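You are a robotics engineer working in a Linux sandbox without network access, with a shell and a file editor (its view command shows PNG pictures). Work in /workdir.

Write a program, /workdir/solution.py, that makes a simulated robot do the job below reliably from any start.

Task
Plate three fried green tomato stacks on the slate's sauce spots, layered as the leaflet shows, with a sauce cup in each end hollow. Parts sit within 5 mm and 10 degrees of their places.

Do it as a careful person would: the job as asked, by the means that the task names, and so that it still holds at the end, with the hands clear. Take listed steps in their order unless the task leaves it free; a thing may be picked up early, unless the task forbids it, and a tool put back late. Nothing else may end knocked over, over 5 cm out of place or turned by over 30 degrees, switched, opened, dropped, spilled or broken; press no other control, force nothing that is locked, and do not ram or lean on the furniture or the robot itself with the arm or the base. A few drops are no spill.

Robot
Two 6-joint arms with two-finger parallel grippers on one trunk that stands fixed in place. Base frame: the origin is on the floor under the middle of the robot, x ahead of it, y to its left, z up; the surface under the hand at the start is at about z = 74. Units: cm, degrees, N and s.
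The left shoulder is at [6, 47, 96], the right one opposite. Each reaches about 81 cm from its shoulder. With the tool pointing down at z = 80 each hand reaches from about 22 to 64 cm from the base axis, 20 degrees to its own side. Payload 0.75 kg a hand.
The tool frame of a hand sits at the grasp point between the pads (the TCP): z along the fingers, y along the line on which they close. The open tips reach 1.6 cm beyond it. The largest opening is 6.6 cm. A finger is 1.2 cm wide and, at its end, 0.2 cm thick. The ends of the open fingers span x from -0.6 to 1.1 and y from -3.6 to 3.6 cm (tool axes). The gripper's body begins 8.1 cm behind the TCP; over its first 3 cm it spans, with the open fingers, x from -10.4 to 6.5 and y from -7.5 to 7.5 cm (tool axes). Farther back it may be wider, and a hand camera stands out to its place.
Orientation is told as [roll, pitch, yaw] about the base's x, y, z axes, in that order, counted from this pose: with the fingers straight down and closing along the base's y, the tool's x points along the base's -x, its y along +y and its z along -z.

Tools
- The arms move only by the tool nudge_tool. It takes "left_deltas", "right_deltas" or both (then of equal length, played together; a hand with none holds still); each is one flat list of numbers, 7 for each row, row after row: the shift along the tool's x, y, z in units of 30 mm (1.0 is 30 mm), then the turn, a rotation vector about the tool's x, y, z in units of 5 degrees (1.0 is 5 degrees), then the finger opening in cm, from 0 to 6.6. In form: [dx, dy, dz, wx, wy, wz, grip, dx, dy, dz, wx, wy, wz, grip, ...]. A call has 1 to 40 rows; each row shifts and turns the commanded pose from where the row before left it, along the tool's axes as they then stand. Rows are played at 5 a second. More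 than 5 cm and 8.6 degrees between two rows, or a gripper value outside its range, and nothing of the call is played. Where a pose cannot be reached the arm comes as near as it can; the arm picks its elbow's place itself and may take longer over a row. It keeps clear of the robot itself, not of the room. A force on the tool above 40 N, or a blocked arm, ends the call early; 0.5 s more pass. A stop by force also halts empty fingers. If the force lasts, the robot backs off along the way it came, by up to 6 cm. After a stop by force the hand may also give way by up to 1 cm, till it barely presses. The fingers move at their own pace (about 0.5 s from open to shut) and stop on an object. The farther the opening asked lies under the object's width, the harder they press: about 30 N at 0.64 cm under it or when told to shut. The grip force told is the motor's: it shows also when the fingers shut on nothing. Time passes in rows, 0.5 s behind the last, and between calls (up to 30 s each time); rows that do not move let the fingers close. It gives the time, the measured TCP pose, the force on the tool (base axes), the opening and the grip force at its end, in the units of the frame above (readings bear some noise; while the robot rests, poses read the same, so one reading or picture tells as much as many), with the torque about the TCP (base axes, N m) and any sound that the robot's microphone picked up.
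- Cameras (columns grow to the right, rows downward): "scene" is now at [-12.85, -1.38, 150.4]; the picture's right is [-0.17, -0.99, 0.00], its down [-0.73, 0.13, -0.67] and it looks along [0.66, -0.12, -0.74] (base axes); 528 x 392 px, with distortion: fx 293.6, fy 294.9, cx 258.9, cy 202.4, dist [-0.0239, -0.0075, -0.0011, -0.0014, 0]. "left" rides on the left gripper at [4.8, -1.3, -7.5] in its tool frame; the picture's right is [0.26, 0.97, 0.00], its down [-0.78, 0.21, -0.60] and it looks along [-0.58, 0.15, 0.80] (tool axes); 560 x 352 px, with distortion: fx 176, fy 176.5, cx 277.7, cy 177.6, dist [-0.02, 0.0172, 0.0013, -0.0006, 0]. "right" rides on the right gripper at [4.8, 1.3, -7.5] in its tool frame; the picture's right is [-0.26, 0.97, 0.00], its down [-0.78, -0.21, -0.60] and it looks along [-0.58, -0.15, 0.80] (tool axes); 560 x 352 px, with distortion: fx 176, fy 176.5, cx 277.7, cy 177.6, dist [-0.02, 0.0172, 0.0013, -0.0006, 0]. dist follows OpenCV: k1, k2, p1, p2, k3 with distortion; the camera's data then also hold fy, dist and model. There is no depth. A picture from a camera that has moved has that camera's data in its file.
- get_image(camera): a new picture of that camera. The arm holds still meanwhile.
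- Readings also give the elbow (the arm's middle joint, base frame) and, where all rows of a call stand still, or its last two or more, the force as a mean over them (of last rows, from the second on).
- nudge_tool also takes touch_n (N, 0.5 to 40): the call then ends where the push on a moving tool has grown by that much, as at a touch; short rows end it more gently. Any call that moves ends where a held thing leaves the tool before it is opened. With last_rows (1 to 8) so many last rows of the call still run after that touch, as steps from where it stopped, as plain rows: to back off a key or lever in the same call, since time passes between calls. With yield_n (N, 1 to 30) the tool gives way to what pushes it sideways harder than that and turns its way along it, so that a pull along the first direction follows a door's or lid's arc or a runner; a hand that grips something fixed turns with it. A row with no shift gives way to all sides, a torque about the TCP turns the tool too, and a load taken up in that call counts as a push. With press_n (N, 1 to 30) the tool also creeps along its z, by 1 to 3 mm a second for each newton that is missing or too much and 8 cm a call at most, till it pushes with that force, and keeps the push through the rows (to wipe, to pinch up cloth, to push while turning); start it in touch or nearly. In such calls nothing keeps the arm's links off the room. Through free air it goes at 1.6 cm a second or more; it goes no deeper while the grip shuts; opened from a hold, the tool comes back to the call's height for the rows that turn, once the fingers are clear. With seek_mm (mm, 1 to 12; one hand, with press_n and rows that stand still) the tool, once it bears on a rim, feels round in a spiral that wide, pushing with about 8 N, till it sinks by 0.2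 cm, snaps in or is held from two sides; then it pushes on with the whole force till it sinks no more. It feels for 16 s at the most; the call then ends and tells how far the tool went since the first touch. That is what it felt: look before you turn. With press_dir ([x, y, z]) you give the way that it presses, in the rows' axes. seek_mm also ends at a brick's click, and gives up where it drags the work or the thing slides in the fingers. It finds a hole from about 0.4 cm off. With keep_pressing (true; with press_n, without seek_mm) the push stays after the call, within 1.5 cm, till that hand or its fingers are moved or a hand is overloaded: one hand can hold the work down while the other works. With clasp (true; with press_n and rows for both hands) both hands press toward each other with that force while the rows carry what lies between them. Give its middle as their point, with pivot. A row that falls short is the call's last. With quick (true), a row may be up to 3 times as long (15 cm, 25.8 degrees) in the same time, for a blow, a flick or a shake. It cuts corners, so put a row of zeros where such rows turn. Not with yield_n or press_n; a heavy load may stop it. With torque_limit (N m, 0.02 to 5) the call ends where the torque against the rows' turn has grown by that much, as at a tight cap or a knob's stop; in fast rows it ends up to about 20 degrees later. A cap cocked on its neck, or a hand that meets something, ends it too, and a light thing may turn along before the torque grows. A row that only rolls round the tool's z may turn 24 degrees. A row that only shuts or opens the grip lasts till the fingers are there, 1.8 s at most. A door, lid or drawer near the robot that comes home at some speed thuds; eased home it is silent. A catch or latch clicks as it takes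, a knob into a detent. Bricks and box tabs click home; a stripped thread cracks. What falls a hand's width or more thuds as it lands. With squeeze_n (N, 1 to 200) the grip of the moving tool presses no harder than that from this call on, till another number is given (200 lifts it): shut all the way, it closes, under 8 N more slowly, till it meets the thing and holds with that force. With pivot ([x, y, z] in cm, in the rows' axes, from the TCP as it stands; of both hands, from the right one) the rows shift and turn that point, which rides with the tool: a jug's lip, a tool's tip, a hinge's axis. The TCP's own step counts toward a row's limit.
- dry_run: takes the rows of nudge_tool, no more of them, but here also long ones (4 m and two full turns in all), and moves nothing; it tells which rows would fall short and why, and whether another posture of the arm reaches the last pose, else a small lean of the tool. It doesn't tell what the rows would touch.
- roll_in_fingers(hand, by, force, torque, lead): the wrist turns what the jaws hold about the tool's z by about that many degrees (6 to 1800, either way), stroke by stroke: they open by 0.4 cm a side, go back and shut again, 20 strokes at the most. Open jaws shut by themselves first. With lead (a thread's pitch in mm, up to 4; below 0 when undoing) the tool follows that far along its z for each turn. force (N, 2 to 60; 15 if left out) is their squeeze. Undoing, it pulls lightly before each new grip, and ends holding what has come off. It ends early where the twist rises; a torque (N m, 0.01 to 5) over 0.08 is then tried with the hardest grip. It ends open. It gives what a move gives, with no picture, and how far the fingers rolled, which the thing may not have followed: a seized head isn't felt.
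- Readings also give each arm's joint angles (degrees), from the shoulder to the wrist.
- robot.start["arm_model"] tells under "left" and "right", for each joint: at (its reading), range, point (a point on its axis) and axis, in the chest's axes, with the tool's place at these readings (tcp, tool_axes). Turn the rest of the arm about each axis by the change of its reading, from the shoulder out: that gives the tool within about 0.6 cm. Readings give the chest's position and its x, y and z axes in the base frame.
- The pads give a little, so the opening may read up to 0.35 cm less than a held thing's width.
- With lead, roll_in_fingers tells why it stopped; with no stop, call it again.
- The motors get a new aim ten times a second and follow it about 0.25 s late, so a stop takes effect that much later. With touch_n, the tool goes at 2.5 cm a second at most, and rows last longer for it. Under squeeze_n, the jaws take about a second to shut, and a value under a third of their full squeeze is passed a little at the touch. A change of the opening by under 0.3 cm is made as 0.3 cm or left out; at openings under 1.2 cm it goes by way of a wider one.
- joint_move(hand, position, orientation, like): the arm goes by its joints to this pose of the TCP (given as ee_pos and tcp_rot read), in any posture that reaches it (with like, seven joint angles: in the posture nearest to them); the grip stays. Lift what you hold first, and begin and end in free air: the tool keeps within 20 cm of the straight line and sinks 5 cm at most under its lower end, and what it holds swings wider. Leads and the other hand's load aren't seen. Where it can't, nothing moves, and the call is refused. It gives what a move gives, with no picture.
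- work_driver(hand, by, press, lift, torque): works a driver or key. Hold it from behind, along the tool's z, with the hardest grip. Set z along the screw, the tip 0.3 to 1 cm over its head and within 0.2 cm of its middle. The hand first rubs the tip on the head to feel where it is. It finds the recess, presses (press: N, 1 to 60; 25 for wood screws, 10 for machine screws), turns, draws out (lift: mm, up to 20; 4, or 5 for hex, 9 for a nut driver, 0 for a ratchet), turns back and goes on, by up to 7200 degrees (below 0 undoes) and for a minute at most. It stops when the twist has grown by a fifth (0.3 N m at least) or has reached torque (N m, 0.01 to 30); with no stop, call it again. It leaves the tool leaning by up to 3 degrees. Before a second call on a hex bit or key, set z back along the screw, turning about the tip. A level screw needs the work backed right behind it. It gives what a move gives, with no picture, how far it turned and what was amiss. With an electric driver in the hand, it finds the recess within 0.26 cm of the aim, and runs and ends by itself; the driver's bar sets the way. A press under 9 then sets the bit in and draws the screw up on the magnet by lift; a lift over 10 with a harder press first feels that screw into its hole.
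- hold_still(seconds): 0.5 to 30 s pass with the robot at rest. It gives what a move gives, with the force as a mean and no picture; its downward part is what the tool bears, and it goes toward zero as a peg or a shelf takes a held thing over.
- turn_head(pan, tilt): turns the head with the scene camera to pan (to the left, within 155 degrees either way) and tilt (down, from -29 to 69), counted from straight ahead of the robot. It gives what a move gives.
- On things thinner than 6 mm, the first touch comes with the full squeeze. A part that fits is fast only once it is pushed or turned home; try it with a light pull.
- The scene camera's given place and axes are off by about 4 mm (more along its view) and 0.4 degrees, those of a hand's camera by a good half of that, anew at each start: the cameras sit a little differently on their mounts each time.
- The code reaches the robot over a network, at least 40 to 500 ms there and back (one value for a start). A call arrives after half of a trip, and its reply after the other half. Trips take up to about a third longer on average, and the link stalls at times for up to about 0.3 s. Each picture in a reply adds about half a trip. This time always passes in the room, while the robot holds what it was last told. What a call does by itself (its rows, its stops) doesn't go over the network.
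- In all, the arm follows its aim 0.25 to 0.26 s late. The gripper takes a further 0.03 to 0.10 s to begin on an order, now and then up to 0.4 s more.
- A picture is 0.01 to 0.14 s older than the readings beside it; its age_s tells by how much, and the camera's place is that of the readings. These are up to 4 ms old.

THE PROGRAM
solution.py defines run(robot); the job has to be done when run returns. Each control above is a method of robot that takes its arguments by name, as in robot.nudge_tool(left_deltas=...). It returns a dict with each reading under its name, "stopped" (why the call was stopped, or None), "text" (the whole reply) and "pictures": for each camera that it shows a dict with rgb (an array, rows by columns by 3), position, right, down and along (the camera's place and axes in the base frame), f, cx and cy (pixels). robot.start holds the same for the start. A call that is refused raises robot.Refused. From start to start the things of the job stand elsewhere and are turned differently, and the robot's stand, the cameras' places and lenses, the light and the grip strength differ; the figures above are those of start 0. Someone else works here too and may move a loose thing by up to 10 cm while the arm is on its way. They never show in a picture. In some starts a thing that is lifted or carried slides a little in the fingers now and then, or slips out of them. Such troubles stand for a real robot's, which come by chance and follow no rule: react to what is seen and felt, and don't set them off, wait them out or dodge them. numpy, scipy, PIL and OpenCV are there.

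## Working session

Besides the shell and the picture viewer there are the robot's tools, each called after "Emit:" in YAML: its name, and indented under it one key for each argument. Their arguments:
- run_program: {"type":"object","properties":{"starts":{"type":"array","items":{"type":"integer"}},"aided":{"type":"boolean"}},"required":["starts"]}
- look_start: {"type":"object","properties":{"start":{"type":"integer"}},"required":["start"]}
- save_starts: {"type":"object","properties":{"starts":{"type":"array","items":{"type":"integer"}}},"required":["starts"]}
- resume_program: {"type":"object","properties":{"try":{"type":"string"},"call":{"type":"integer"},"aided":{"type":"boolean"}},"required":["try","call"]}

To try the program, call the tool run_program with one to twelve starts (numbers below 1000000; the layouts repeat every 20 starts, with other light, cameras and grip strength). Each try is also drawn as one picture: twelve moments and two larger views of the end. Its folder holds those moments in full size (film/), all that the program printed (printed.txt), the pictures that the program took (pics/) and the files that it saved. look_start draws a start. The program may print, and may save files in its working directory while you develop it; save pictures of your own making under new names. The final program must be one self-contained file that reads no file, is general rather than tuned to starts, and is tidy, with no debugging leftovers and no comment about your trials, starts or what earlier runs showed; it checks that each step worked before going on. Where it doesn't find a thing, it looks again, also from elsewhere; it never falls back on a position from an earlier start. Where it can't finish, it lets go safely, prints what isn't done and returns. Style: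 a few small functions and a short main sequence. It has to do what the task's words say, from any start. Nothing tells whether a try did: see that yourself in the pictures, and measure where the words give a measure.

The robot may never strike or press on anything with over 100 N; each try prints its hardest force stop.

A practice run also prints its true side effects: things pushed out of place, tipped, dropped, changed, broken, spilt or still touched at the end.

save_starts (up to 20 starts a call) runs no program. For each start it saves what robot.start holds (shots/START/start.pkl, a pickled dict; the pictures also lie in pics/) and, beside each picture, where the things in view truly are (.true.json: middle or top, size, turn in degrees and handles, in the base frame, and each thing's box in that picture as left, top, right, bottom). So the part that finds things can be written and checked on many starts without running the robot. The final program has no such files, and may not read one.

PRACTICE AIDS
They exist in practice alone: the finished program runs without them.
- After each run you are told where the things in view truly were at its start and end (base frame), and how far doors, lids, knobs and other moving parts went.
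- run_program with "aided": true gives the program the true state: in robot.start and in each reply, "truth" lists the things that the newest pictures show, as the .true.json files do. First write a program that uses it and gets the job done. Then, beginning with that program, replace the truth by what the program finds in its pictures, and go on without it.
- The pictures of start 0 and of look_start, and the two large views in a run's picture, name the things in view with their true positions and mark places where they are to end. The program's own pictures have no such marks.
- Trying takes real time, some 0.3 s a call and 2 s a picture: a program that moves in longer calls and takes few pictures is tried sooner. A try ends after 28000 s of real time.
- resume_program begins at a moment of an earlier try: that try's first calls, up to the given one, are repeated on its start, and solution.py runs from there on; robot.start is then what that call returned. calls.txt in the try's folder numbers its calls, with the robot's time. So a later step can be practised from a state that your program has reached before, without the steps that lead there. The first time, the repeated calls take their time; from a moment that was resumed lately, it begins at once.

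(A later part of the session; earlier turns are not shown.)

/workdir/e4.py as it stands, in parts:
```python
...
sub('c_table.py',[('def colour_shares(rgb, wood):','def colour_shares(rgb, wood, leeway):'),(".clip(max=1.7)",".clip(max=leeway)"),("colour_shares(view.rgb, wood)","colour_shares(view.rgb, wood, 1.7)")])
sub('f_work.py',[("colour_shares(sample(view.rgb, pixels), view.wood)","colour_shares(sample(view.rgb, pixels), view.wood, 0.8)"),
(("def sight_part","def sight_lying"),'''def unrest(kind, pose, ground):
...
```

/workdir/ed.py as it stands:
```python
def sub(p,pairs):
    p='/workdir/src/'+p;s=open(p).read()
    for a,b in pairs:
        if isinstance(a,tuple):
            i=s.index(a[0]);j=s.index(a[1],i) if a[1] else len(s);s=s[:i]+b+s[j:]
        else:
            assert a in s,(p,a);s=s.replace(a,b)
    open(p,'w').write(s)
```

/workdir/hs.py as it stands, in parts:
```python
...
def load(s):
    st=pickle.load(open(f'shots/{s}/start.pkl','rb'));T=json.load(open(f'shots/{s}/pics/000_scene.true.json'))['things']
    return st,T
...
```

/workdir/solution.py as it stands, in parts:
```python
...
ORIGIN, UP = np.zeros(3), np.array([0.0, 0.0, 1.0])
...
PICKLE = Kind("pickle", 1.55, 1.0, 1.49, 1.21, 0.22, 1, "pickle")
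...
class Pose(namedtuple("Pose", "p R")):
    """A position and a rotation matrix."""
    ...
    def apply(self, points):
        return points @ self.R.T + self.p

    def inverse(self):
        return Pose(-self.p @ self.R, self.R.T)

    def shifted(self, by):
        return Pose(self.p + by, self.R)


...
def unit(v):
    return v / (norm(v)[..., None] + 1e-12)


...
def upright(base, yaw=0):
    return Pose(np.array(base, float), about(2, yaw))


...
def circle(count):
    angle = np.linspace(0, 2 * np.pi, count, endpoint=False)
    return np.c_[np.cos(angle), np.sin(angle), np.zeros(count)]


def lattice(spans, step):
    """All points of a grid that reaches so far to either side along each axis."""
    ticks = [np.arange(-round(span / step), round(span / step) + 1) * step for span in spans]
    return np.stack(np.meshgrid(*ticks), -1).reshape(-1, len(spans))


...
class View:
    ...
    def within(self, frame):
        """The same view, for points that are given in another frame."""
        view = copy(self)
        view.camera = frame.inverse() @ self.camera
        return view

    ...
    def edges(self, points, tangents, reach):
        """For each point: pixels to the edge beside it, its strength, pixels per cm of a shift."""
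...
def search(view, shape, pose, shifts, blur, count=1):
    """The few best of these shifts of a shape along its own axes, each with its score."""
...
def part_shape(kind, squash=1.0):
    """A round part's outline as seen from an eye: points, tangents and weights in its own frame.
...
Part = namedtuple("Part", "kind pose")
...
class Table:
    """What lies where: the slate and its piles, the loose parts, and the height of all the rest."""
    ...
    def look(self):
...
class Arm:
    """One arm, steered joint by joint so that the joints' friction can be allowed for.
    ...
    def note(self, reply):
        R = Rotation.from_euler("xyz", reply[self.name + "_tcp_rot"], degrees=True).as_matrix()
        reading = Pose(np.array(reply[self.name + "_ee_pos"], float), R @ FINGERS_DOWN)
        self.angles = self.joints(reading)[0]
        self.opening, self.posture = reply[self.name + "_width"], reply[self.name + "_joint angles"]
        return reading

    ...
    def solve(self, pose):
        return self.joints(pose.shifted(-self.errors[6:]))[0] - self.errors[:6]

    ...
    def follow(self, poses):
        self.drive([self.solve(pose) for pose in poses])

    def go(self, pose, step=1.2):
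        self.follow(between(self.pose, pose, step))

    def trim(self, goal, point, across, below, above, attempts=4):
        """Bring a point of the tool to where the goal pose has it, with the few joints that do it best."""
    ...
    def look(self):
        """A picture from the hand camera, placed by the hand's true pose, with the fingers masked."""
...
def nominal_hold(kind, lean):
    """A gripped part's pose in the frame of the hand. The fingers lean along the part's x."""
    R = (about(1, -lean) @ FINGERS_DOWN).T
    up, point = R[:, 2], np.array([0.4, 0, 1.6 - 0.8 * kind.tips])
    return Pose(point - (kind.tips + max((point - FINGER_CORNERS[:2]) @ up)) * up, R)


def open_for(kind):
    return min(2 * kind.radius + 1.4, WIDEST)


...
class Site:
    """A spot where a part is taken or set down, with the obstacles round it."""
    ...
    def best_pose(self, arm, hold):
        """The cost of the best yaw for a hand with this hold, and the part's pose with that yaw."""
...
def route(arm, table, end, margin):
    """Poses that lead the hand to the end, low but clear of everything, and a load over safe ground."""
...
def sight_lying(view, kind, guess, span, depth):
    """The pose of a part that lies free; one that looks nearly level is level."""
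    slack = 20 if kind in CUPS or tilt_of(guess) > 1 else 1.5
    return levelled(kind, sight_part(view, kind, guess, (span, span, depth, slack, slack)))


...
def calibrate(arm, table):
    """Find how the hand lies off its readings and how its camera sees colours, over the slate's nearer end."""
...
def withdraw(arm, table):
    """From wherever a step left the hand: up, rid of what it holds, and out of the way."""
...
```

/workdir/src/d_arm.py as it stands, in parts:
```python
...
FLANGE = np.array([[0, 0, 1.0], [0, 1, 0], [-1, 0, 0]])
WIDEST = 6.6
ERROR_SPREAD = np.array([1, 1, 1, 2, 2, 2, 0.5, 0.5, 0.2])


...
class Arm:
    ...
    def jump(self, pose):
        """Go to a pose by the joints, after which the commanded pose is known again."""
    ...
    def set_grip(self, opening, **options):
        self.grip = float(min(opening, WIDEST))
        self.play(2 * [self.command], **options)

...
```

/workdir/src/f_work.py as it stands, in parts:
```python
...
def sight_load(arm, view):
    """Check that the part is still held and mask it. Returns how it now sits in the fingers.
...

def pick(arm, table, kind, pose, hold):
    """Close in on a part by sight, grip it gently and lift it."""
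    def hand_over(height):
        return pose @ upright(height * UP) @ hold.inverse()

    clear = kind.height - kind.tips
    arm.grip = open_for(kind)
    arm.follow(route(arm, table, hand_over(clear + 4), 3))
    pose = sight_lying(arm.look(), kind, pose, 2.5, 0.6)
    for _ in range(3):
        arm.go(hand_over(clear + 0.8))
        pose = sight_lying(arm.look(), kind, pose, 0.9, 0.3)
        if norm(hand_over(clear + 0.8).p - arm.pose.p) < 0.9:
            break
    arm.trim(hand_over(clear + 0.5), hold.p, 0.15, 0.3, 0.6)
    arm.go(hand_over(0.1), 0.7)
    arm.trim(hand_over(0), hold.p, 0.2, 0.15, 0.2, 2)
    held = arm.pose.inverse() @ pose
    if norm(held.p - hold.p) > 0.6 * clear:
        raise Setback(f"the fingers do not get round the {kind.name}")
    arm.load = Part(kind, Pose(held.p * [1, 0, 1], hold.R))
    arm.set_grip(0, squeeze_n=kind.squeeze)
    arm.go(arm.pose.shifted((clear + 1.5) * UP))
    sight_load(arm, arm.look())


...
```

```bash
cd /workdir && cat > x_head.py <<'E'

def ellipse(arm, pose, ab):
    view = arm.look(); out = circle(72); c = np.zeros(3); ab = np.array(ab, float); v = view.within(pose)
    shape = part_shape(PICKLE, ab[1] / ab[0])
    c = search(view, shape, pose, lattice((0.9, 0.9, 0), 0.06), 1.2)[0][1].copy()
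    for reach in (4, 3, 2, 2, 2, 2):
        P = c + out * [*ab, 0] + UP; T = unit(np.cross(UP, out) * [*ab, 0])
        miss, st, gain = v.edges(P, T, reach); w = st / (1 + (miss / (0.3 * reach)) ** 2)
        J = np.c_[gain[:, :2], gain[:, :2] * out[:, :2]]
        d = np.linalg.solve(J.T * w @ J + np.eye(4), J.T @ (w * miss)); c[:2] += d[:2]; ab += d[2:]
    return c, ab

def approach(arm, table, kind, pose, hold):
    def hand_over(height): return pose @ upright(height * UP) @ hold.inverse()
    clear = kind.height - kind.tips
    arm.grip = open_for(kind)
    arm.follow(route(arm, table, hand_over(clear + 4), 3))
    pose = sight_lying(arm.look(), kind, pose, 2.5, 0.6)
    arm.go(hand_over(clear + 0.8))
    pose = sight_lying(arm.look(), kind, pose, 0.9, 0.3)
    arm.trim(hand_over(clear + 0.5), hold.p, 0.15, 0.3, 0.6)
    arm.go(hand_over(0.1), 0.7)
    arm.trim(hand_over(0), hold.p, 0.2, 0.15, 0.2, 2)
    return pose

def run(robot):
    table, arms = Table(robot), [Arm(robot, "left"), Arm(robot, "right")]
    robot.turn_head(pan=0, tilt=50)
    for arm in arms: withdraw(arm, table)
    table.look(); arm = arms[1]; calibrate(arm, table)
    T = [0]
    def g(ws, dz=0, **k):
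        r = robot.nudge_tool(right_deltas=sum(([0, 0, dz, 0, 0, 0, float(w)] for w in ws), []), **k); arm.note(r); T.append(r['time_s']); return r
    def s(r): return f"({r['right_width']},{r['right_finger_force']})"
    f = open('exp.txt', 'w')
    for j, part in enumerate([p for p in table.loose if p.kind is PICKLE]):
        hold = nominal_hold(PICKLE, 14); cost, pose = Site(table, part).best_pose(arm, hold)
        pose = approach(arm, table, PICKLE, pose, hold)
        c, ab = ellipse(arm, pose, (1.21, 1.21)); a0 = ab[1] / ab[0]; W = 1; D = {}
        for k in range(N):
            how = WAYS[(k + j) % len(WAYS)]; pose = pose @ upright(c)
            t = close(how, 3.15 * W, g, s, robot); dt = T[-1] - T[-2]
            b = robot.hold_still(seconds=0.7); g([3.15 * W + 1.3])
            c, ab = ellipse(arm, pose, ab); n = ab[1] / ab[0] / a0
            print(j, k, how, f"W {W:.3f} dent {100 * (W - n):.1f} dt {dt:.1f}", t, s(b), 'c', c[:2].round(2), file=f, flush=True)
            D.setdefault(how, []).append(round(100 * (W - n), 1)); W = n
            if W < 0.8: break
            if abs(c[0]) > 0 and abs((arm.pose.inverse() @ pose @ upright(c)).p[0] - hold.p[0]) > 0.35:
                arm.grip = 3.15 * W + 1.3; arm.trim(pose @ upright(c) @ hold.inverse(), hold.p, 0.15, 0.15, 0.2, 2); c, ab = ellipse(arm, pose, ab); a0 = ab[1] / ab[0] / W
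        print(j, 'W', round(W, 2), {h: (len(v), round(sum(v), 1), max(v)) for h, v in D.items()})
        arm.grip = 4.5; arm.go(arm.pose.shifted(4 * UP))
E
cat > x1.py <<'E'
N = 20; WAYS = ['P20', 'Q20']
def close(how, w, g, s, robot):
    pen = int(how[1:]) / 100
    if how[0] == 'P':   # position mode, one step of 0.33 from a settled opening
        a = g([w - pen + 0.7, w - pen + 0.33], squeeze_n=200); a = robot.hold_still(seconds=0.5)
        return s(a) + s(g([w - pen]))
    if how[0] == 'Q':   # the same in a moving row
        a = g([w - pen + 0.7, w - pen + 0.33], squeeze_n=200); a = robot.hold_still(seconds=0.5)
        return s(a) + s(g([w - pen], 0.001))
E
cat src/[a-y]_*.py x_head.py x1.py > solution.py; python3 -m py_compile solution.py
```

```text
(no output)
```

Emit:
run_program:
  starts: [53]
  aided: true

```text
start 53: the program ran to its end; ended at 215 s after 188 calls; force stops 0; side effects: stacks pickle04 broken; stacks pickle24 broken; picture: runs/033_start53/film.png
truly, at the start (base frame, cm): slate platter middle [46.1, 9.5, 74.8], turned -90.0 degrees; fried green tomato middle [54.5, 47.8, 75.1], turned -93.0 degrees; mozzarella round middle [54.0, -18.3, 74.9], turned -43.0 degrees; red tomato slice middle [45.0, -24.5, 74.9], turned 4.0 degrees; fried green tomato middle [54.1, 38.8, 75.1], turned 48.0 degrees; pickle chip middle [38.2, -41.6, 74.5], turned -123.0 degrees; fried green tomato middle [47.9, 48.1, 75.1], turned 142.0 degrees; ham round middle [45.0, -18.3, 74.9], turned -168.0 degrees; pimento cheese round middle [54.0, -24.5, 74.9], turned -121.0 degrees; fried green tomato middle [47.5, 39.1, 75.1], turned -77.0 degrees; yellow cherry tomato half middle [52.1, -41.3, 74.9], turned 72.0 degrees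; fried green tomato middle [41.3, 48.4, 75.1], turned 17.0 degrees; mozzarella round middle [36.0, -30.7, 74.9], turned 67.0 degrees; red tomato slice middle [36.0, -18.3, 74.9], turned 114.0 degrees; fried green tomato middle [40.9, 39.4, 75.1], turned 158.0 degrees; pickle chip middle [36.0, -24.5, 74.9], turned -152.0 degrees
truly, at the end (base frame, cm): slate platter middle [46.1, 9.5, 74.8], turned -90.0 degrees; fried green tomato middle [54.5, 47.8, 75.1], turned -93.0 degrees; mozzarella round middle [54.0, -18.3, 74.9], turned -43.0 degrees; red tomato slice middle [45.0, -24.5, 74.9], turned 4.0 degrees; fried green tomato middle [54.1, 38.8, 75.1], turned 48.0 degrees; pickle chip middle [38.1, -42.0, 74.5], turned -127.0 degrees; fried green tomato middle [47.9, 48.1, 75.1], turned 142.0 degrees; ham round middle [45.0, -18.3, 74.9], turned -168.0 degrees; pimento cheese round middle [54.0, -24.5, 74.9], turned -121.0 degrees; fried green tomato middle [47.5, 39.1, 75.1], turned -77.0 degrees; yellow cherry tomato half middle [52.1, -41.3, 74.9], turned 72.0 degrees; fried green tomato middle [41.3, 48.4, 75.1], turned 17.0 degrees; mozzarella round middle [36.0, -30.7, 74.9], turned 67.0 degrees; red tomato slice middle [36.0, -18.3, 74.9], turned 114.0 degrees; fried green tomato middle [40.9, 39.4, 75.1], turned 158.0 degrees; pickle chip middle [36.2, -24.6, 74.9], turned -154.0 degrees
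0 W 0.75 {'P20': (4, np.float64(17.3), np.float64(12.3)), 'Q20': (3, np.float64(7.5), np.float64(6.2))}
1 W 0.86 {'Q20': (10, np.float64(13.0), np.float64(5.9)), 'P20': (10, np.float64(1.5), np.float64(2.6))}
```

```bash
cd /workdir && cat runs/033_start53/exp.txt
```

```text
0 0 P20 W 1.000 dent 0.9 dt 2.2 (3.31,0.1)(2.88,1.5) (2.88,1.2) c [ 0.09 -0.02]
0 1 Q20 W 0.991 dent 6.2 dt 2.3 (3.26,0.1)(2.9,0.3) (2.93,0.9) c [-0.05 -0.07]
0 2 P20 W 0.929 dent 4.3 dt 2.3 (3.02,0.1)(2.71,0.0) (2.74,0.6) c [-0. -0.]
0 3 Q20 W 0.886 dent 0.8 dt 2.4 (2.93,0.1)(2.52,2.6) (2.5,1.9) c [ 0.09 -0.01]
0 4 P20 W 0.878 dent -0.2 dt 2.2 (2.9,0.0)(2.45,3.0) (2.42,2.6) c [0.04 0.04]
0 5 Q20 W 0.880 dent 0.5 dt 2.2 (2.93,0.2)(2.45,2.9) (2.45,2.8) c [0.03 0.  ]
0 6 P20 W 0.875 dent 12.3 dt 2.5 (2.88,0.0)(2.66,0.1) (2.54,0.1) c [ 0.2  -0.15]
1 0 Q20 W 1.000 dent 5.7 dt 2.4 (3.24,0.1)(2.98,0.1) (3.0,0.6) c [-0.03  0.18]
1 1 P20 W 0.943 dent 0.3 dt 2.1 (3.05,0.1)(2.64,2.2) (2.64,1.9) c [ 0.   -0.03]
1 2 Q20 W 0.940 dent -6.7 dt 2.2 (3.12,0.1)(2.74,0.0) (2.74,0.1) c [ 0.09 -0.04]
1 3 P20 W 1.007 dent -0.2 dt 2.4 (3.34,0.2)(2.93,0.1) (2.93,0.1) c [ 0. -0.]
1 4 Q20 W 1.009 dent 0.0 dt 2.5 (3.34,0.1)(2.93,0.1) (2.93,0.0) c [-0.02  0.03]
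1 5 P20 W 1.009 dent -0.4 dt 2.6 (3.34,0.1)(2.93,0.1) (2.93,0.0) c [0.04 0.  ]
1 6 Q20 W 1.014 dent 5.4 dt 2.0 (3.34,0.1)(3.05,0.0) (3.05,0.2) c [-0.06  0.1 ]
1 7 P20 W 0.960 dent -4.5 dt 2.0 (3.14,0.0)(2.86,0.2) (2.86,0.4) c [ 0.13 -0.11]
1 8 Q20 W 1.005 dent -0.9 dt 2.5 (3.24,0.0)(2.95,0.0) (2.95,0.0) c [ 0.01 -0.06]
1 9 P20 W 1.015 dent 0.5 dt 2.0 (3.36,0.0)(2.95,0.0) (2.95,0.1) c [-0.03  0.04]
1 10 Q20 W 1.009 dent -0.6 dt 2.0 (3.36,0.1)(2.95,0.1) (2.95,0.1) c [-0.03  0.04]
1 11 P20 W 1.016 dent 0.4 dt 2.5 (3.36,0.0)(2.95,0.0) (2.95,0.1) c [ 0.03 -0.03]
1 12 Q20 W 1.012 dent 5.9 dt 2.0 (3.36,0.1)(2.95,0.1) (2.95,0.0) c [-0.06  0.08]
1 13 P20 W 0.953 dent 1.6 dt 2.5 (3.14,0.1)(2.76,0.7) (2.76,0.2) c [ 0.11 -0.02]
1 14 Q20 W 0.937 dent 0.5 dt 2.1 (3.07,0.0)(2.62,2.1) (2.59,1.4) c [-0.06 -0.06]
1 15 P20 W 0.931 dent 2.6 dt 2.0 (3.1,0.0)(2.74,1.4) (2.71,1.1) c [-0.01 -0.02]
1 16 Q20 W 0.906 dent 1.2 dt 2.2 (3.0,0.0)(2.57,1.6) (2.57,1.4) c [0.06 0.04]
1 17 P20 W 0.894 dent -0.3 dt 2.1 (3.0,0.0)(2.59,0.5) (2.59,0.5) c [ 0.04 -0.01]
1 18 Q20 W 0.897 dent 2.5 dt 2.6 (3.0,0.1)(2.64,1.0) (2.62,0.0) c [0.04 0.  ]
1 19 P20 W 0.872 dent 1.5 dt 2.6 (2.86,0.0)(2.52,0.0) (2.54,0.6) c [-0.03 -0.03]
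```

```bash
cd /workdir && python3 - <<'E'
import glob,re,collections,numpy as np
for pre in ('020','032'):
  D=collections.defaultdict(list)
  for d in glob.glob(f'runs/{pre}_*'):
    kind=None;w0=None
    for l in open(d+'/dev.txt'):
        if 'MOVE' in l:kind=l.split('MOVE ')[1][:5]
        m=re.search(r'grip 0 -> (\S+)',l)
        if m:w0=float(m[1])
        m=re.search(r'load .* w (\S+)',l)
        if m and w0:D[kind].append((w0,float(m[1])));w0=None
  print(pre)
  for k,v in D.items():
    v=np.array(v);print(k,len(v),'after lift:',' '.join(f'{a:.2f}x{n}' for a,n in zip(*np.unique(v[:,1],return_counts=True))))
    print('      changes',' '.join(f'{a:.2f}>{b:.2f}' for a,b in v if abs(a-b)>.06)[:330])
E
```

```text
020
fried 62 after lift: 5.12x1 5.14x1 5.16x1 5.17x3 5.18x4 5.20x4 5.21x1 5.22x2 5.23x1 5.24x2 5.25x4 5.26x1 5.27x1 5.28x3 5.30x4 5.31x1 5.32x3 5.33x2 5.34x7 5.35x3 5.36x3 5.37x6 5.38x3 5.43x1
      changes 5.47>5.30 5.13>5.24 5.10>5.20 5.04>5.12 5.12>5.20 5.18>5.25 5.21>5.28 5.10>5.17 5.22>5.33 5.20>5.27 5.13>5.20 5.09>5.16
mozza 30 after lift: 4.62x1 4.63x1 4.64x1 4.67x1 4.68x1 4.69x1 4.70x2 4.72x1 4.74x3 4.75x2 4.76x3 4.78x3 4.79x4 4.80x2 4.81x2 4.83x1 4.88x1
      changes 4.59>4.75 4.64>4.70 4.66>4.74 4.67>4.74 4.61>4.68
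ham r 10 after lift: 4.96x3 4.97x1 5.02x1 5.03x1 5.04x2 5.05x1 5.07x1
      changes 
ham l 1 after lift: 4.93x1
      changes 
red t 29 after lift: 4.34x1 4.36x1 4.39x1 4.44x1 4.48x1 4.53x1 4.59x2 4.61x1 4.62x1 4.65x2 4.66x2 4.67x3 4.70x2 4.73x2 4.76x2 4.82x1 4.83x1 4.92x1 4.96x2 4.98x1
      changes 4.83>4.73 4.81>4.59 4.83>4.62 4.66>4.44 4.58>4.36 4.68>4.48 4.77>4.67 4.72>4.65 4.69>4.39 4.66>4.59 4.85>4.70 4.81>4.92 4.85>4.66 5.01>4.53 4.74>4.65 4.63>4.34 4.68>4.61
pimen 11 after lift: 4.76x1 4.78x1 4.79x4 4.80x1 4.81x1 4.83x1 4.86x2
      changes 
pickl 29 after lift: 2.40x1 2.41x1 2.45x1 2.48x1 2.57x2 2.58x1 2.62x3 2.63x1 2.64x1 2.66x3 2.67x4 2.69x1 2.72x2 2.75x3 2.77x1 2.79x2 2.81x1
      changes 2.79>2.69 2.89>2.79 2.72>2.79 2.57>2.67 2.69>2.62 2.72>2.66 2.94>2.77 2.58>2.41 2.55>2.45 2.74>2.66 2.74>2.63 2.55>2.67 2.57>2.40
cherr 14 after lift: 2.52x1 2.64x1 2.66x1 2.71x1 2.72x2 2.74x2 2.75x2 2.78x1 2.79x1 2.81x1 2.84x1
      changes 
white 15 after lift: 5.27x3 5.28x2 5.29x1 5.30x3 5.31x3 5.32x1 5.33x1 5.34x1
      changes 
pink  10 after lift: 5.30x1 5.31x1 5.32x2 5.33x2 5.34x3 5.52x1
      changes 
032
fried 26 after lift: 5.02x1 5.18x3 5.20x1 5.22x3 5.23x1 5.26x1 5.28x1 5.31x1 5.32x1 5.33x1 5.34x1 5.35x2 5.36x4 5.38x1 5.45x4
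      changes 5.21>5.28 5.15>5.22 5.09>5.18 5.09>5.18 5.14>5.23 5.44>5.20
mozza 12 after lift: 4.68x1 4.69x1 4.72x1 4.74x1 4.75x2 4.76x1 4.78x1 4.80x1 4.84x1 4.85x1 4.88x1
      changes 4.60>4.74 4.62>4.69
ham r 4 after lift: 4.92x1 4.97x1 5.04x1 5.05x1
      changes 4.90>4.97 5.09>4.92
red t 12 after lift: 4.51x1 4.56x1 4.58x1 4.59x1 4.65x1 4.68x1 4.69x1 4.70x1 4.74x1 4.79x1 4.92x1 5.04x1
      changes 5.08>4.69 4.65>4.59 4.71>4.51 5.13>4.65 4.75>4.56 4.80>4.68 4.98>4.92
pimen 4 after lift: 4.73x1 4.78x1 4.79x1 4.92x1
      changes 4.68>4.78
pickl 12 after lift: 2.40x1 2.60x1 2.74x1 2.81x1 2.93x2 2.94x6
      changes 2.61>2.74 2.76>2.40
cherr 4 after lift: 2.69x1 2.70x1 2.76x1 2.81x1
      changes 
white 9 after lift: 5.28x1 5.29x2 5.30x2 5.31x2 5.34x1 5.40x1
      changes 
pink  4 after lift: 5.30x1 5.31x1 5.35x1 5.36x1
      changes 
```

```bash
cd /workdir && python3 - <<'E'
import cv2,glob,numpy as np
F=sorted([f for f in glob.glob(f'/workdir/runs/033_start53/pics/*right.png') if '/000_' not in f],key=lambda x:int(x.split('/')[-1].split('_')[0]))
print(len(F));ims=[]
for i,f in enumerate(F):
    im=cv2.resize(cv2.imread(f)[100:205,220:330],None,fx=1.6,fy=1.6,interpolation=cv2.INTER_CUBIC);cv2.putText(im,f'{i}',(3,15),0,.5,(0,255,255),1);ims.append(im)
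while len(ims)%8:ims.append(ims[0]*0)
cv2.imwrite('/workdir/v/z.png',np.vstack([np.hstack(ims[k:k+8]) for k in range(0,len(ims),8)]))
E
```

```text
34
```

View /workdir/v/z.png

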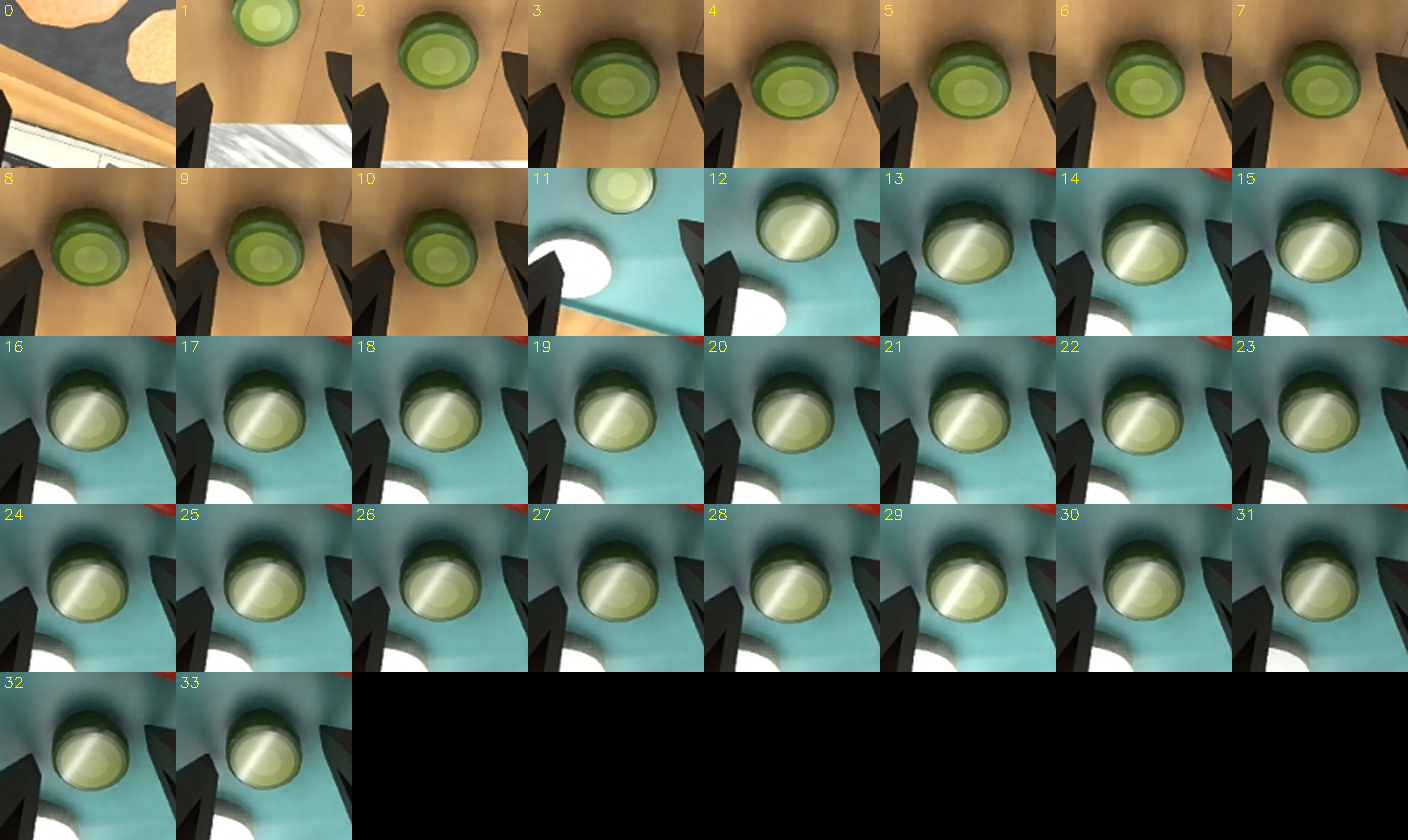

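```bash
cd /workdir && python3 - <<'E'
s=open('x_head.py').read()
i=s.index('def ellipse');j=s.index('def approach')
s=s[:i]+'''def ellipse(arm, pose, sq0):
    view = arm.look(); v = view.within(pose); best = []
    for sq in (sq0, sq0 - 0.05, sq0 - 0.1):
        c = search(view, part_shape(PICKLE, sq), pose, lattice((0.7, 0.7, 0), 0.07), 1.2)[0][1].copy()
        for reach in (4, 3, 2, 2, 2, 2):
            P, T, _ = part_shape(PICKLE, sq)(v.camera.p - c)
            miss, st, gain = v.edges(P + c, T, reach); w = st / (1 + (miss / (0.3 * reach)) ** 2)
            J = np.c_[gain, gain[:, 1] * P[:, 1] / sq]
            d = np.linalg.solve(J.T * w @ J + np.diag([1, 1, 30, 1]), J.T @ (w * miss) - [0, 0, 30 * c[2], 0]); c = c + d[:3]; sq += d[3]
        best.append(((st * np.exp(-0.5 * (miss / 0.7) ** 2)).mean(), c, sq))
    return max(best, key=itemgetter(0))[1:]

'''+s[j:]
i=s.index('        c, ab = ellipse(arm, pose, (1.21');j=s.index("        print(j, 'W'")
s=s[:i]+'''        c, a0 = ellipse(arm, pose, 1.02); W = 1; D = {}; rng = np.random.default_rng(j)
        for k in range(N):
            how = WAYS[(k + j) % len(WAYS)]; pose = pose @ upright(c * [1, 1, 0])
            t = close(how, 3.1 * W, g, s, robot); dt = T[-1] - T[-2]
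            b = robot.hold_still(seconds=2); o = g([3.1 * W + rng.uniform(1.1, 1.45)])['right_width']
            c, n = ellipse(arm, pose, W * a0); n /= a0
            print(j, k, how, f"W {W:.3f} dent {100 * (W - n):.1f}", t, s(b), f'next gap {o - 3.1 * n:.2f}', file=f, flush=True)
            D.setdefault(how, []).append(float(round(100 * (W - n), 1))); W = n
            if W < 0.8: break
            if abs((arm.pose.inverse() @ pose @ upright(c)).p[0] - hold.p[0]) > 0.35:
                arm.grip = o; arm.trim(pose @ upright(c * [1, 1, 0]) @ hold.inverse(), hold.p, 0.15, 0.15, 0.2, 2); c, n = ellipse(arm, pose, W * a0); a0 = n / W
'''+s[j:]
open('x_head.py','w').write(s)
E
cat > x1.py <<'E'
N = 30; WAYS = ['A', 'F', 'G']
def close(how, w, g, s, robot):
    if how == 'A': return s(g([0, 0], squeeze_n=1))
    if how == 'F':
        a = g([0], squeeze_n=1); return s(a) + s(g([a['right_width'] - 0.05]))
    if how == 'G': return s(g([0, w - 0.22], squeeze_n=1))
E
cat src/[a-y]_*.py x_head.py x1.py > solution.py; python3 -m py_compile solution.py
```

```text
(no output)
```

Emit:
run_program:
  starts: [53]
  aided: true

```text
start 53: the program ran to its end; ended at 421 s after 286 calls; force stops 0; side effects: stacks pickle04 broken; picture: runs/034_start53/film.png
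truly, at the start (base frame, cm): slate platter middle [46.1, 9.5, 74.8], turned -90.0 degrees; fried green tomato middle [54.5, 47.8, 75.1], turned -93.0 degrees; mozzarella round middle [54.0, -18.3, 74.9], turned -43.0 degrees; red tomato slice middle [45.0, -24.5, 74.9], turned 4.0 degrees; fried green tomato middle [54.1, 38.8, 75.1], turned 48.0 degrees; pickle chip middle [38.2, -41.6, 74.5], turned -123.0 degrees; fried green tomato middle [47.9, 48.1, 75.1], turned 142.0 degrees; ham round middle [45.0, -18.3, 74.9], turned -168.0 degrees; pimento cheese round middle [54.0, -24.5, 74.9], turned -121.0 degrees; fried green tomato middle [47.5, 39.1, 75.1], turned -77.0 degrees; yellow cherry tomato half middle [52.1, -41.3, 74.9], turned 72.0 degrees; fried green tomato middle [41.3, 48.4, 75.1], turned 17.0 degrees; mozzarella round middle [36.0, -30.7, 74.9], turned 67.0 degrees; red tomato slice middle [36.0, -18.3, 74.9], turned 114.0 degrees; fried green tomato middle [40.9, 39.4, 75.1], turned 158.0 degrees; pickle chip middle [36.0, -24.5, 74.9], turned -152.0 degrees
truly, at the end (base frame, cm): slate platter middle [46.1, 9.5, 74.8], turned -90.0 degrees; fried green tomato middle [54.5, 47.8, 75.1], turned -93.0 degrees; mozzarella round middle [54.0, -18.3, 74.9], turned -43.0 degrees; red tomato slice middle [45.0, -24.5, 74.9], turned 4.0 degrees; fried green tomato middle [54.1, 38.8, 75.1], turned 48.0 degrees; pickle chip middle [38.6, -42.3, 74.5], turned -126.0 degrees; fried green tomato middle [47.9, 48.1, 75.1], turned 142.0 degrees; ham round middle [45.0, -18.3, 74.9], turned -168.0 degrees; pimento cheese round middle [54.0, -24.5, 74.9], turned -121.0 degrees; fried green tomato middle [47.5, 39.1, 75.1], turned -77.0 degrees;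 yellow cherry tomato half middle [52.1, -41.3, 74.9], turned 72.0 degrees; fried green tomato middle [41.3, 48.4, 75.1], turned 17.0 degrees; mozzarella round middle [36.0, -30.7, 74.9], turned 67.0 degrees; red tomato slice middle [36.0, -18.3, 74.9], turned 114.0 degrees; fried green tomato middle [40.9, 39.4, 75.1], turned 158.0 degrees; pickle chip middle [36.2, -24.4, 74.9], turned -152.0 degrees
0 W 0.92 {'A': (10, 7.5, 6.1), 'F': (10, -0.3, 2.3), 'G': (10, 0.9, 0.6)}
1 W 1.0 {'F': (10, 1.4, 0.8), 'G': (10, -0.6, 0.5), 'A': (10, -0.6, 0.7)}
```

```bash
cd /workdir && cat runs/034_start53/exp.txt
```

```text
0 0 A W 1.000 dent 0.6 (2.93,0.8) (2.93,1.0) next gap 1.36
0 1 F W 0.994 dent 0.1 (2.71,1.0)(3.1,0.4) (2.93,1.0) next gap 1.17
0 2 G W 0.993 dent -0.1 (2.95,0.7) (2.98,0.7) next gap 1.10
0 3 A W 0.994 dent 0.1 (2.83,1.7) (2.83,1.5) next gap 1.05
0 4 F W 0.993 dent 2.3 (2.52,0.6)(2.59,3.8) (2.59,3.5) next gap 1.48
0 5 G W 0.970 dent -1.0 (2.9,0.9) (2.9,1.2) next gap 1.38
0 6 A W 0.980 dent 1.0 (2.54,2.0) (2.59,3.1) next gap 1.38
0 7 F W 0.970 dent -0.7 (2.93,0.9)(2.93,0.4) (2.93,1.1) next gap 1.29
0 8 G W 0.977 dent 0.2 (2.9,0.0) (2.66,2.3) next gap 1.25
0 9 A W 0.974 dent -0.4 (3.0,0.8) (3.0,0.9) next gap 1.39
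0 10 F W 0.979 dent 0.3 (2.93,1.3)(2.93,1.4) (2.93,1.4) next gap 1.41
0 11 G W 0.976 dent 0.1 (2.88,0.5) (2.88,1.0) next gap 1.06
0 12 A W 0.975 dent 6.1 (2.5,8.2) (2.42,3.5) next gap 1.59
0 13 F W 0.914 dent -1.1 (2.86,1.0)(2.86,0.5) (2.86,0.9) next gap 1.09
0 14 G W 0.925 dent 0.6 (2.69,0.9) (2.69,1.4) next gap 1.35
0 15 A W 0.919 dent 0.2 (2.4,2.1) (2.45,3.2) next gap 1.19
0 16 F W 0.918 dent -1.0 (2.78,1.3)(2.78,0.9) (2.78,1.5) next gap 1.39
0 17 G W 0.928 dent 0.5 (2.83,0.9) (2.83,1.0) next gap 1.27
0 18 A W 0.923 dent -0.2 (2.86,1.4) (2.86,0.3) next gap 1.19
0 19 F W 0.925 dent 0.0 (2.78,0.6)(2.78,1.4) (2.78,0.8) next gap 1.21
0 20 G W 0.924 dent 0.4 (2.64,2.0) (2.64,1.3) next gap 1.09
0 21 A W 0.920 dent -0.2 (2.69,0.9) (2.66,1.4) next gap 1.10
0 22 F W 0.922 dent 0.0 (2.71,1.0)(2.69,0.7) (2.69,1.2) next gap 1.34
0 23 G W 0.921 dent 0.3 (2.64,1.3) (2.64,1.8) next gap 1.30
0 24 A W 0.918 dent 0.6 (2.45,6.1) (2.42,3.6) next gap 1.30
0 25 F W 0.912 dent -0.6 (2.62,0.8)(2.64,1.2) (2.64,1.2) next gap 1.19
0 26 G W 0.917 dent -0.1 (2.76,0.9) (2.76,0.0) next gap 1.42
0 27 A W 0.919 dent -0.3 (2.69,0.8) (2.69,1.5) next gap 1.44
0 28 F W 0.922 dent 0.4 (2.71,1.1)(2.71,1.2) (2.71,1.1) next gap 1.37
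0 29 G W 0.918 dent -0.0 (2.66,1.6) (2.66,1.7) next gap 1.30
1 0 F W 1.000 dent 0.8 (3.0,0.8)(3.0,0.8) (3.0,1.2) next gap 1.31
1 1 G W 0.992 dent -0.5 (3.12,0.9) (3.12,0.8) next gap 1.45
1 2 A W 0.997 dent 0.0 (2.95,1.4) (2.98,1.1) next gap 1.18
1 3 F W 0.996 dent -0.1 (3.0,0.9)(3.0,1.0) (3.0,1.5) next gap 1.42
1 4 G W 0.998 dent 0.1 (2.93,0.7) (2.93,0.6) next gap 1.25
1 5 A W 0.996 dent -0.3 (3.07,1.2) (3.07,0.7) next gap 1.27
1 6 F W 0.999 dent 0.2 (3.12,0.7)(3.12,1.5) (3.12,1.5) next gap 1.42
1 7 G W 0.997 dent 0.1 (2.95,0.7) (2.95,0.8) next gap 1.25
1 8 A W 0.996 dent -0.4 (3.07,1.2) (3.07,1.0) next gap 1.27
1 9 F W 1.000 dent -0.0 (3.12,1.4)(3.12,1.3) (3.12,1.3) next gap 1.12
1 10 G W 1.000 dent 0.5 (2.95,1.2) (2.95,1.3) next gap 1.36
1 11 A W 0.995 dent 0.2 (2.88,0.9) (2.88,1.5) next gap 1.31
1 12 F W 0.994 dent 0.3 (2.76,2.8)(2.76,2.1) (2.76,2.0) next gap 1.20
1 13 G W 0.991 dent -0.3 (3.0,1.7) (3.0,1.0) next gap 1.43
1 14 A W 0.993 dent 0.1 (2.93,1.2) (2.93,1.0) next gap 1.15
1 15 F W 0.992 dent -0.4 (2.98,1.4)(2.98,0.7) (2.95,1.0) next gap 1.28
1 16 G W 0.996 dent -0.3 (3.1,0.8) (3.1,1.0) next gap 1.10
1 17 A W 0.999 dent 0.7 (2.93,1.0) (2.93,1.0) next gap 1.25
1 18 F W 0.992 dent -0.6 (3.0,1.5)(2.98,1.5) (2.98,1.0) next gap 1.18
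1 19 G W 0.998 dent 0.2 (3.0,1.3) (3.0,0.7) next gap 1.21
1 20 A W 0.996 dent -0.3 (3.02,0.9) (3.02,1.0) next gap 1.34
1 21 F W 0.999 dent 0.7 (2.98,1.0)(2.98,1.0) (2.98,0.7) next gap 1.20
1 22 G W 0.992 dent -0.3 (3.0,1.5) (3.0,0.8) next gap 1.22
1 23 A W 0.995 dent -0.2 (3.02,0.8) (3.05,0.8) next gap 1.45
1 24 F W 0.997 dent 0.2 (2.98,1.1)(2.98,1.1) (2.98,0.7) next gap 1.48
1 25 G W 0.995 dent -0.1 (3.0,1.0) (3.0,0.9) next gap 1.33
1 26 A W 0.996 dent -0.4 (3.12,1.0) (3.12,0.9) next gap 1.22
1 27 F W 0.999 dent 0.3 (3.07,0.5)(3.07,0.9) (3.07,1.1) next gap 1.18
1 28 G W 0.997 dent -0.0 (3.0,0.9) (3.0,0.7) next gap 1.21
1 29 A W 0.997 dent 0.0 (3.02,1.0) (3.02,0.7) next gap 1.45
```

```bash
cd /workdir && python3 - <<'E'
from ed import sub
sub('d_arm.py',[("WIDEST = 6.6\n","WIDEST = 6.6\nSTROKE = 0.317  # Under a squeeze limit the fingers close in such strokes, at times one or two too many.\n")])
sub('f_work.py',[("def pick(arm, table, kind, pose, hold):",'''def pace_fingers(arm, width):
    """Set the opening so that a closing stroke ends right at this width, which keeps further strokes shallow."""
    for strokes in (5, 4, 5, 4):
        if abs((arm.opening - width) / STROKE - round((arm.opening - width) / STROKE)) > 0.12:
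            arm.set_grip(width + strokes * STROKE)


def pick(arm, table, kind, pose, hold):'''),
("    pose = sight_lying(arm.look(), kind, pose, 2.5, 0.6)\n","    if kind is PICKLE:\n        pace_fingers(arm, 2 * kind.radius - 0.02)\n    pose = sight_lying(arm.look(), kind, pose, 2.5, 0.6)\n")])
s=open('x_head.py').read()
i=s.index("            t = close(how");j=s.index("            c, n = ellipse(arm, pose, W * a0); n /= a0")
s=s[:i]+'''            arm.set_grip(5.3); arm.set_grip(4.5); o = [arm.opening]; pace_fingers(arm, 3.1 * W - 0.02); o.append(arm.opening)
            arm.set_grip(0, squeeze_n=1); o.append(arm.opening); p0 = arm.pose; arm.load = Part(PICKLE, Pose((p0.inverse() @ pose).p * [1, 0, 1], hold.R))
            try:
                arm.follow([p0.shifted(1.2 * UP), p0.shifted(2.5 * UP), p0.shifted([2, 0, 3]), p0.shifted([0, 2, 3]), p0.shifted(2.5 * UP)])
                b = robot.hold_still(seconds=0.5); h = sight_load(arm, arm.look()); t = str(o) + str(np.round(10 * arm.load.pose.inverse().apply(h.p), 1))
            except Setback as e:
                t = str(o) + 'LOST ' + str(e)[-60:]; b = robot.hold_still(seconds=0.5)
                if arm.command is None: arm.grip = 4.5; arm.set_grip; arm.jump(p0.shifted(2.5 * UP))
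                arm.set_grip(4.5); print(t)
            goal = pose.shifted(0.08 * UP) @ hold.inverse(); arm.go(goal, 0.7); arm.trim(goal, hold.p, 0.2, 0.15, 0.2, 2); arm.load = None
            arm.set_grip(4.5); o = arm.opening
'''+s[j:]
s=s.replace("f'next gap {o - 3.1 * n:.2f}', ","")
open('x_head.py','w').write(s)
E
cat > x1.py <<'E'
N = 12; WAYS = ['A']
E
cat src/[a-y]_*.py x_head.py x1.py > solution.py; python3 -m py_compile solution.py
```

```text
(no output)
```

Emit:
run_program:
  starts: [53,49]
  aided: true

```text
start 53: the program ran to its end; ended at 403 s after 286 calls; force stops 0; side effects: stacks pickle04 broken; picture: runs/035_start53/film.png
truly, at the start (base frame, cm): slate platter middle [46.1, 9.5, 74.8], turned -90.0 degrees; fried green tomato middle [54.5, 47.8, 75.1], turned -93.0 degrees; mozzarella round middle [54.0, -18.3, 74.9], turned -43.0 degrees; red tomato slice middle [45.0, -24.5, 74.9], turned 4.0 degrees; fried green tomato middle [54.1, 38.8, 75.1], turned 48.0 degrees; pickle chip middle [38.2, -41.6, 74.5], turned -123.0 degrees; fried green tomato middle [47.9, 48.1, 75.1], turned 142.0 degrees; ham round middle [45.0, -18.3, 74.9], turned -168.0 degrees; pimento cheese round middle [54.0, -24.5, 74.9], turned -121.0 degrees; fried green tomato middle [47.5, 39.1, 75.1], turned -77.0 degrees; yellow cherry tomato half middle [52.1, -41.3, 74.9], turned 72.0 degrees; fried green tomato middle [41.3, 48.4, 75.1], turned 17.0 degrees; mozzarella round middle [36.0, -30.7, 74.9], turned 67.0 degrees; red tomato slice middle [36.0, -18.3, 74.9], turned 114.0 degrees; fried green tomato middle [40.9, 39.4, 75.1], turned 158.0 degrees; pickle chip middle [36.0, -24.5, 74.9], turned -152.0 degrees
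truly, at the end (base frame, cm): slate platter middle [46.1, 9.5, 74.8], turned -90.0 degrees; fried green tomato middle [54.5, 47.8, 75.1], turned -93.0 degrees; mozzarella round middle [54.0, -18.3, 74.9], turned -43.0 degrees; red tomato slice middle [45.0, -24.5, 74.9], turned 4.0 degrees; fried green tomato middle [54.1, 38.8, 75.1], turned 48.0 degrees; pickle chip middle [38.4, -42.8, 74.5], turned -126.0 degrees; fried green tomato middle [47.9, 48.1, 75.1], turned 142.0 degrees; ham round middle [45.0, -18.3, 74.9], turned -168.0 degrees; pimento cheese round middle [54.0, -24.5, 74.9], turned -121.0 degrees; fried green tomato middle [47.5, 39.1, 75.1], turned -77.0 degrees; yellow cherry tomato half middle [52.1, -41.3, 74.9], turned 72.0 degrees; fried green tomato middle [41.3, 48.4, 75.1], turned 17.0 degrees; mozzarella round middle [36.0, -30.7, 74.9], turned 67.0 degrees; red tomato slice middle [36.0, -18.3, 74.9], turned 114.0 degrees; fried green tomato middle [40.9, 39.4, 75.1], turned 158.0 degrees; pickle chip middle [36.2, -24.2, 74.9], turned -152.0 degrees
0 W 0.88 {'A': (12, 11.9, 8.1)}
[4.32, 4.32, 3.07]LOST ng left the tool; the commanded pose is now the measured one
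1 W 0.97 {'A': (12, 3.3, 3.1)}

start 49: the program ran to its end; ended at 439 s after 290 calls; force stops 0; side effects: none; picture: runs/035_start49/film.png
truly, at the start (base frame, cm): slate platter middle [45.0, 5.2, 74.8], turned -85.0 degrees; fried green tomato middle [50.0, 44.0, 75.1], turned -90.0 degrees; mozzarella round middle [49.1, -22.8, 74.9], turned -43.0 degrees; red tomato slice middle [40.2, -29.1, 74.9], turned 4.0 degrees; fried green tomato middle [50.0, 35.0, 75.1], turned 51.0 degrees; pickle chip middle [39.2, -47.2, 74.5], turned 141.0 degrees; fried green tomato middle [43.4, 44.0, 75.1], turned 145.0 degrees; ham round middle [40.1, -22.9, 74.9], turned -168.0 degrees; pimento cheese round middle [49.2, -29.0, 74.9], turned -121.0 degrees; fried green tomato middle [43.4, 35.0, 75.1], turned -74.0 degrees; yellow cherry tomato half middle [33.3, -45.7, 74.9], turned 61.0 degrees; fried green tomato middle [36.8, 44.0, 75.1], turned 20.0 degrees; mozzarella round middle [31.2, -35.4, 74.9], turned 67.0 degrees; red tomato slice middle [31.1, -23.0, 74.9], turned 114.0 degrees; fried green tomato middle [36.8, 35.0, 75.1], turned 161.0 degrees; pickle chip middle [31.2, -29.2, 74.9], turned -152.0 degrees
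truly, at the end (base frame, cm): slate platter middle [45.0, 5.2, 74.8], turned -85.0 degrees; fried green tomato middle [50.0, 44.0, 75.1], turned -90.0 degrees; mozzarella round middle [49.1, -22.9, 74.9], turned -42.0 degrees; red tomato slice middle [40.2, -29.2, 74.9], turned 5.0 degrees; fried green tomato middle [50.0, 35.0, 75.1], turned 51.0 degrees; pickle chip middle [39.6, -48.0, 74.5], turned 137.0 degrees; fried green tomato middle [43.4, 44.0, 75.1], turned 145.0 degrees; ham round middle [40.1, -23.0, 74.9], turned -167.0 degrees; pimento cheese round middle [49.2, -29.1, 74.9], turned -120.0 degrees; fried green tomato middle [43.4, 35.0, 75.1], turned -74.0 degrees; yellow cherry tomato half middle [33.3, -45.7, 74.9], turned 61.0 degrees; fried green tomato middle [36.8, 44.0, 75.1], turned 20.0 degrees; mozzarella round middle [31.1, -36.4, 74.9], turned 78.0 degrees; red tomato slice middle [31.1, -23.1, 74.9], turned 115.0 degrees; fried green tomato middle [36.8, 35.0, 75.1], turned 161.0 degrees; pickle chip middle [32.6, -31.7, 74.9], turned -151.0 degrees
0 W 0.94 {'A': (12, 6.1, 1.9)}
1 W 0.97 {'A': (12, 3.0, 1.1)}
```

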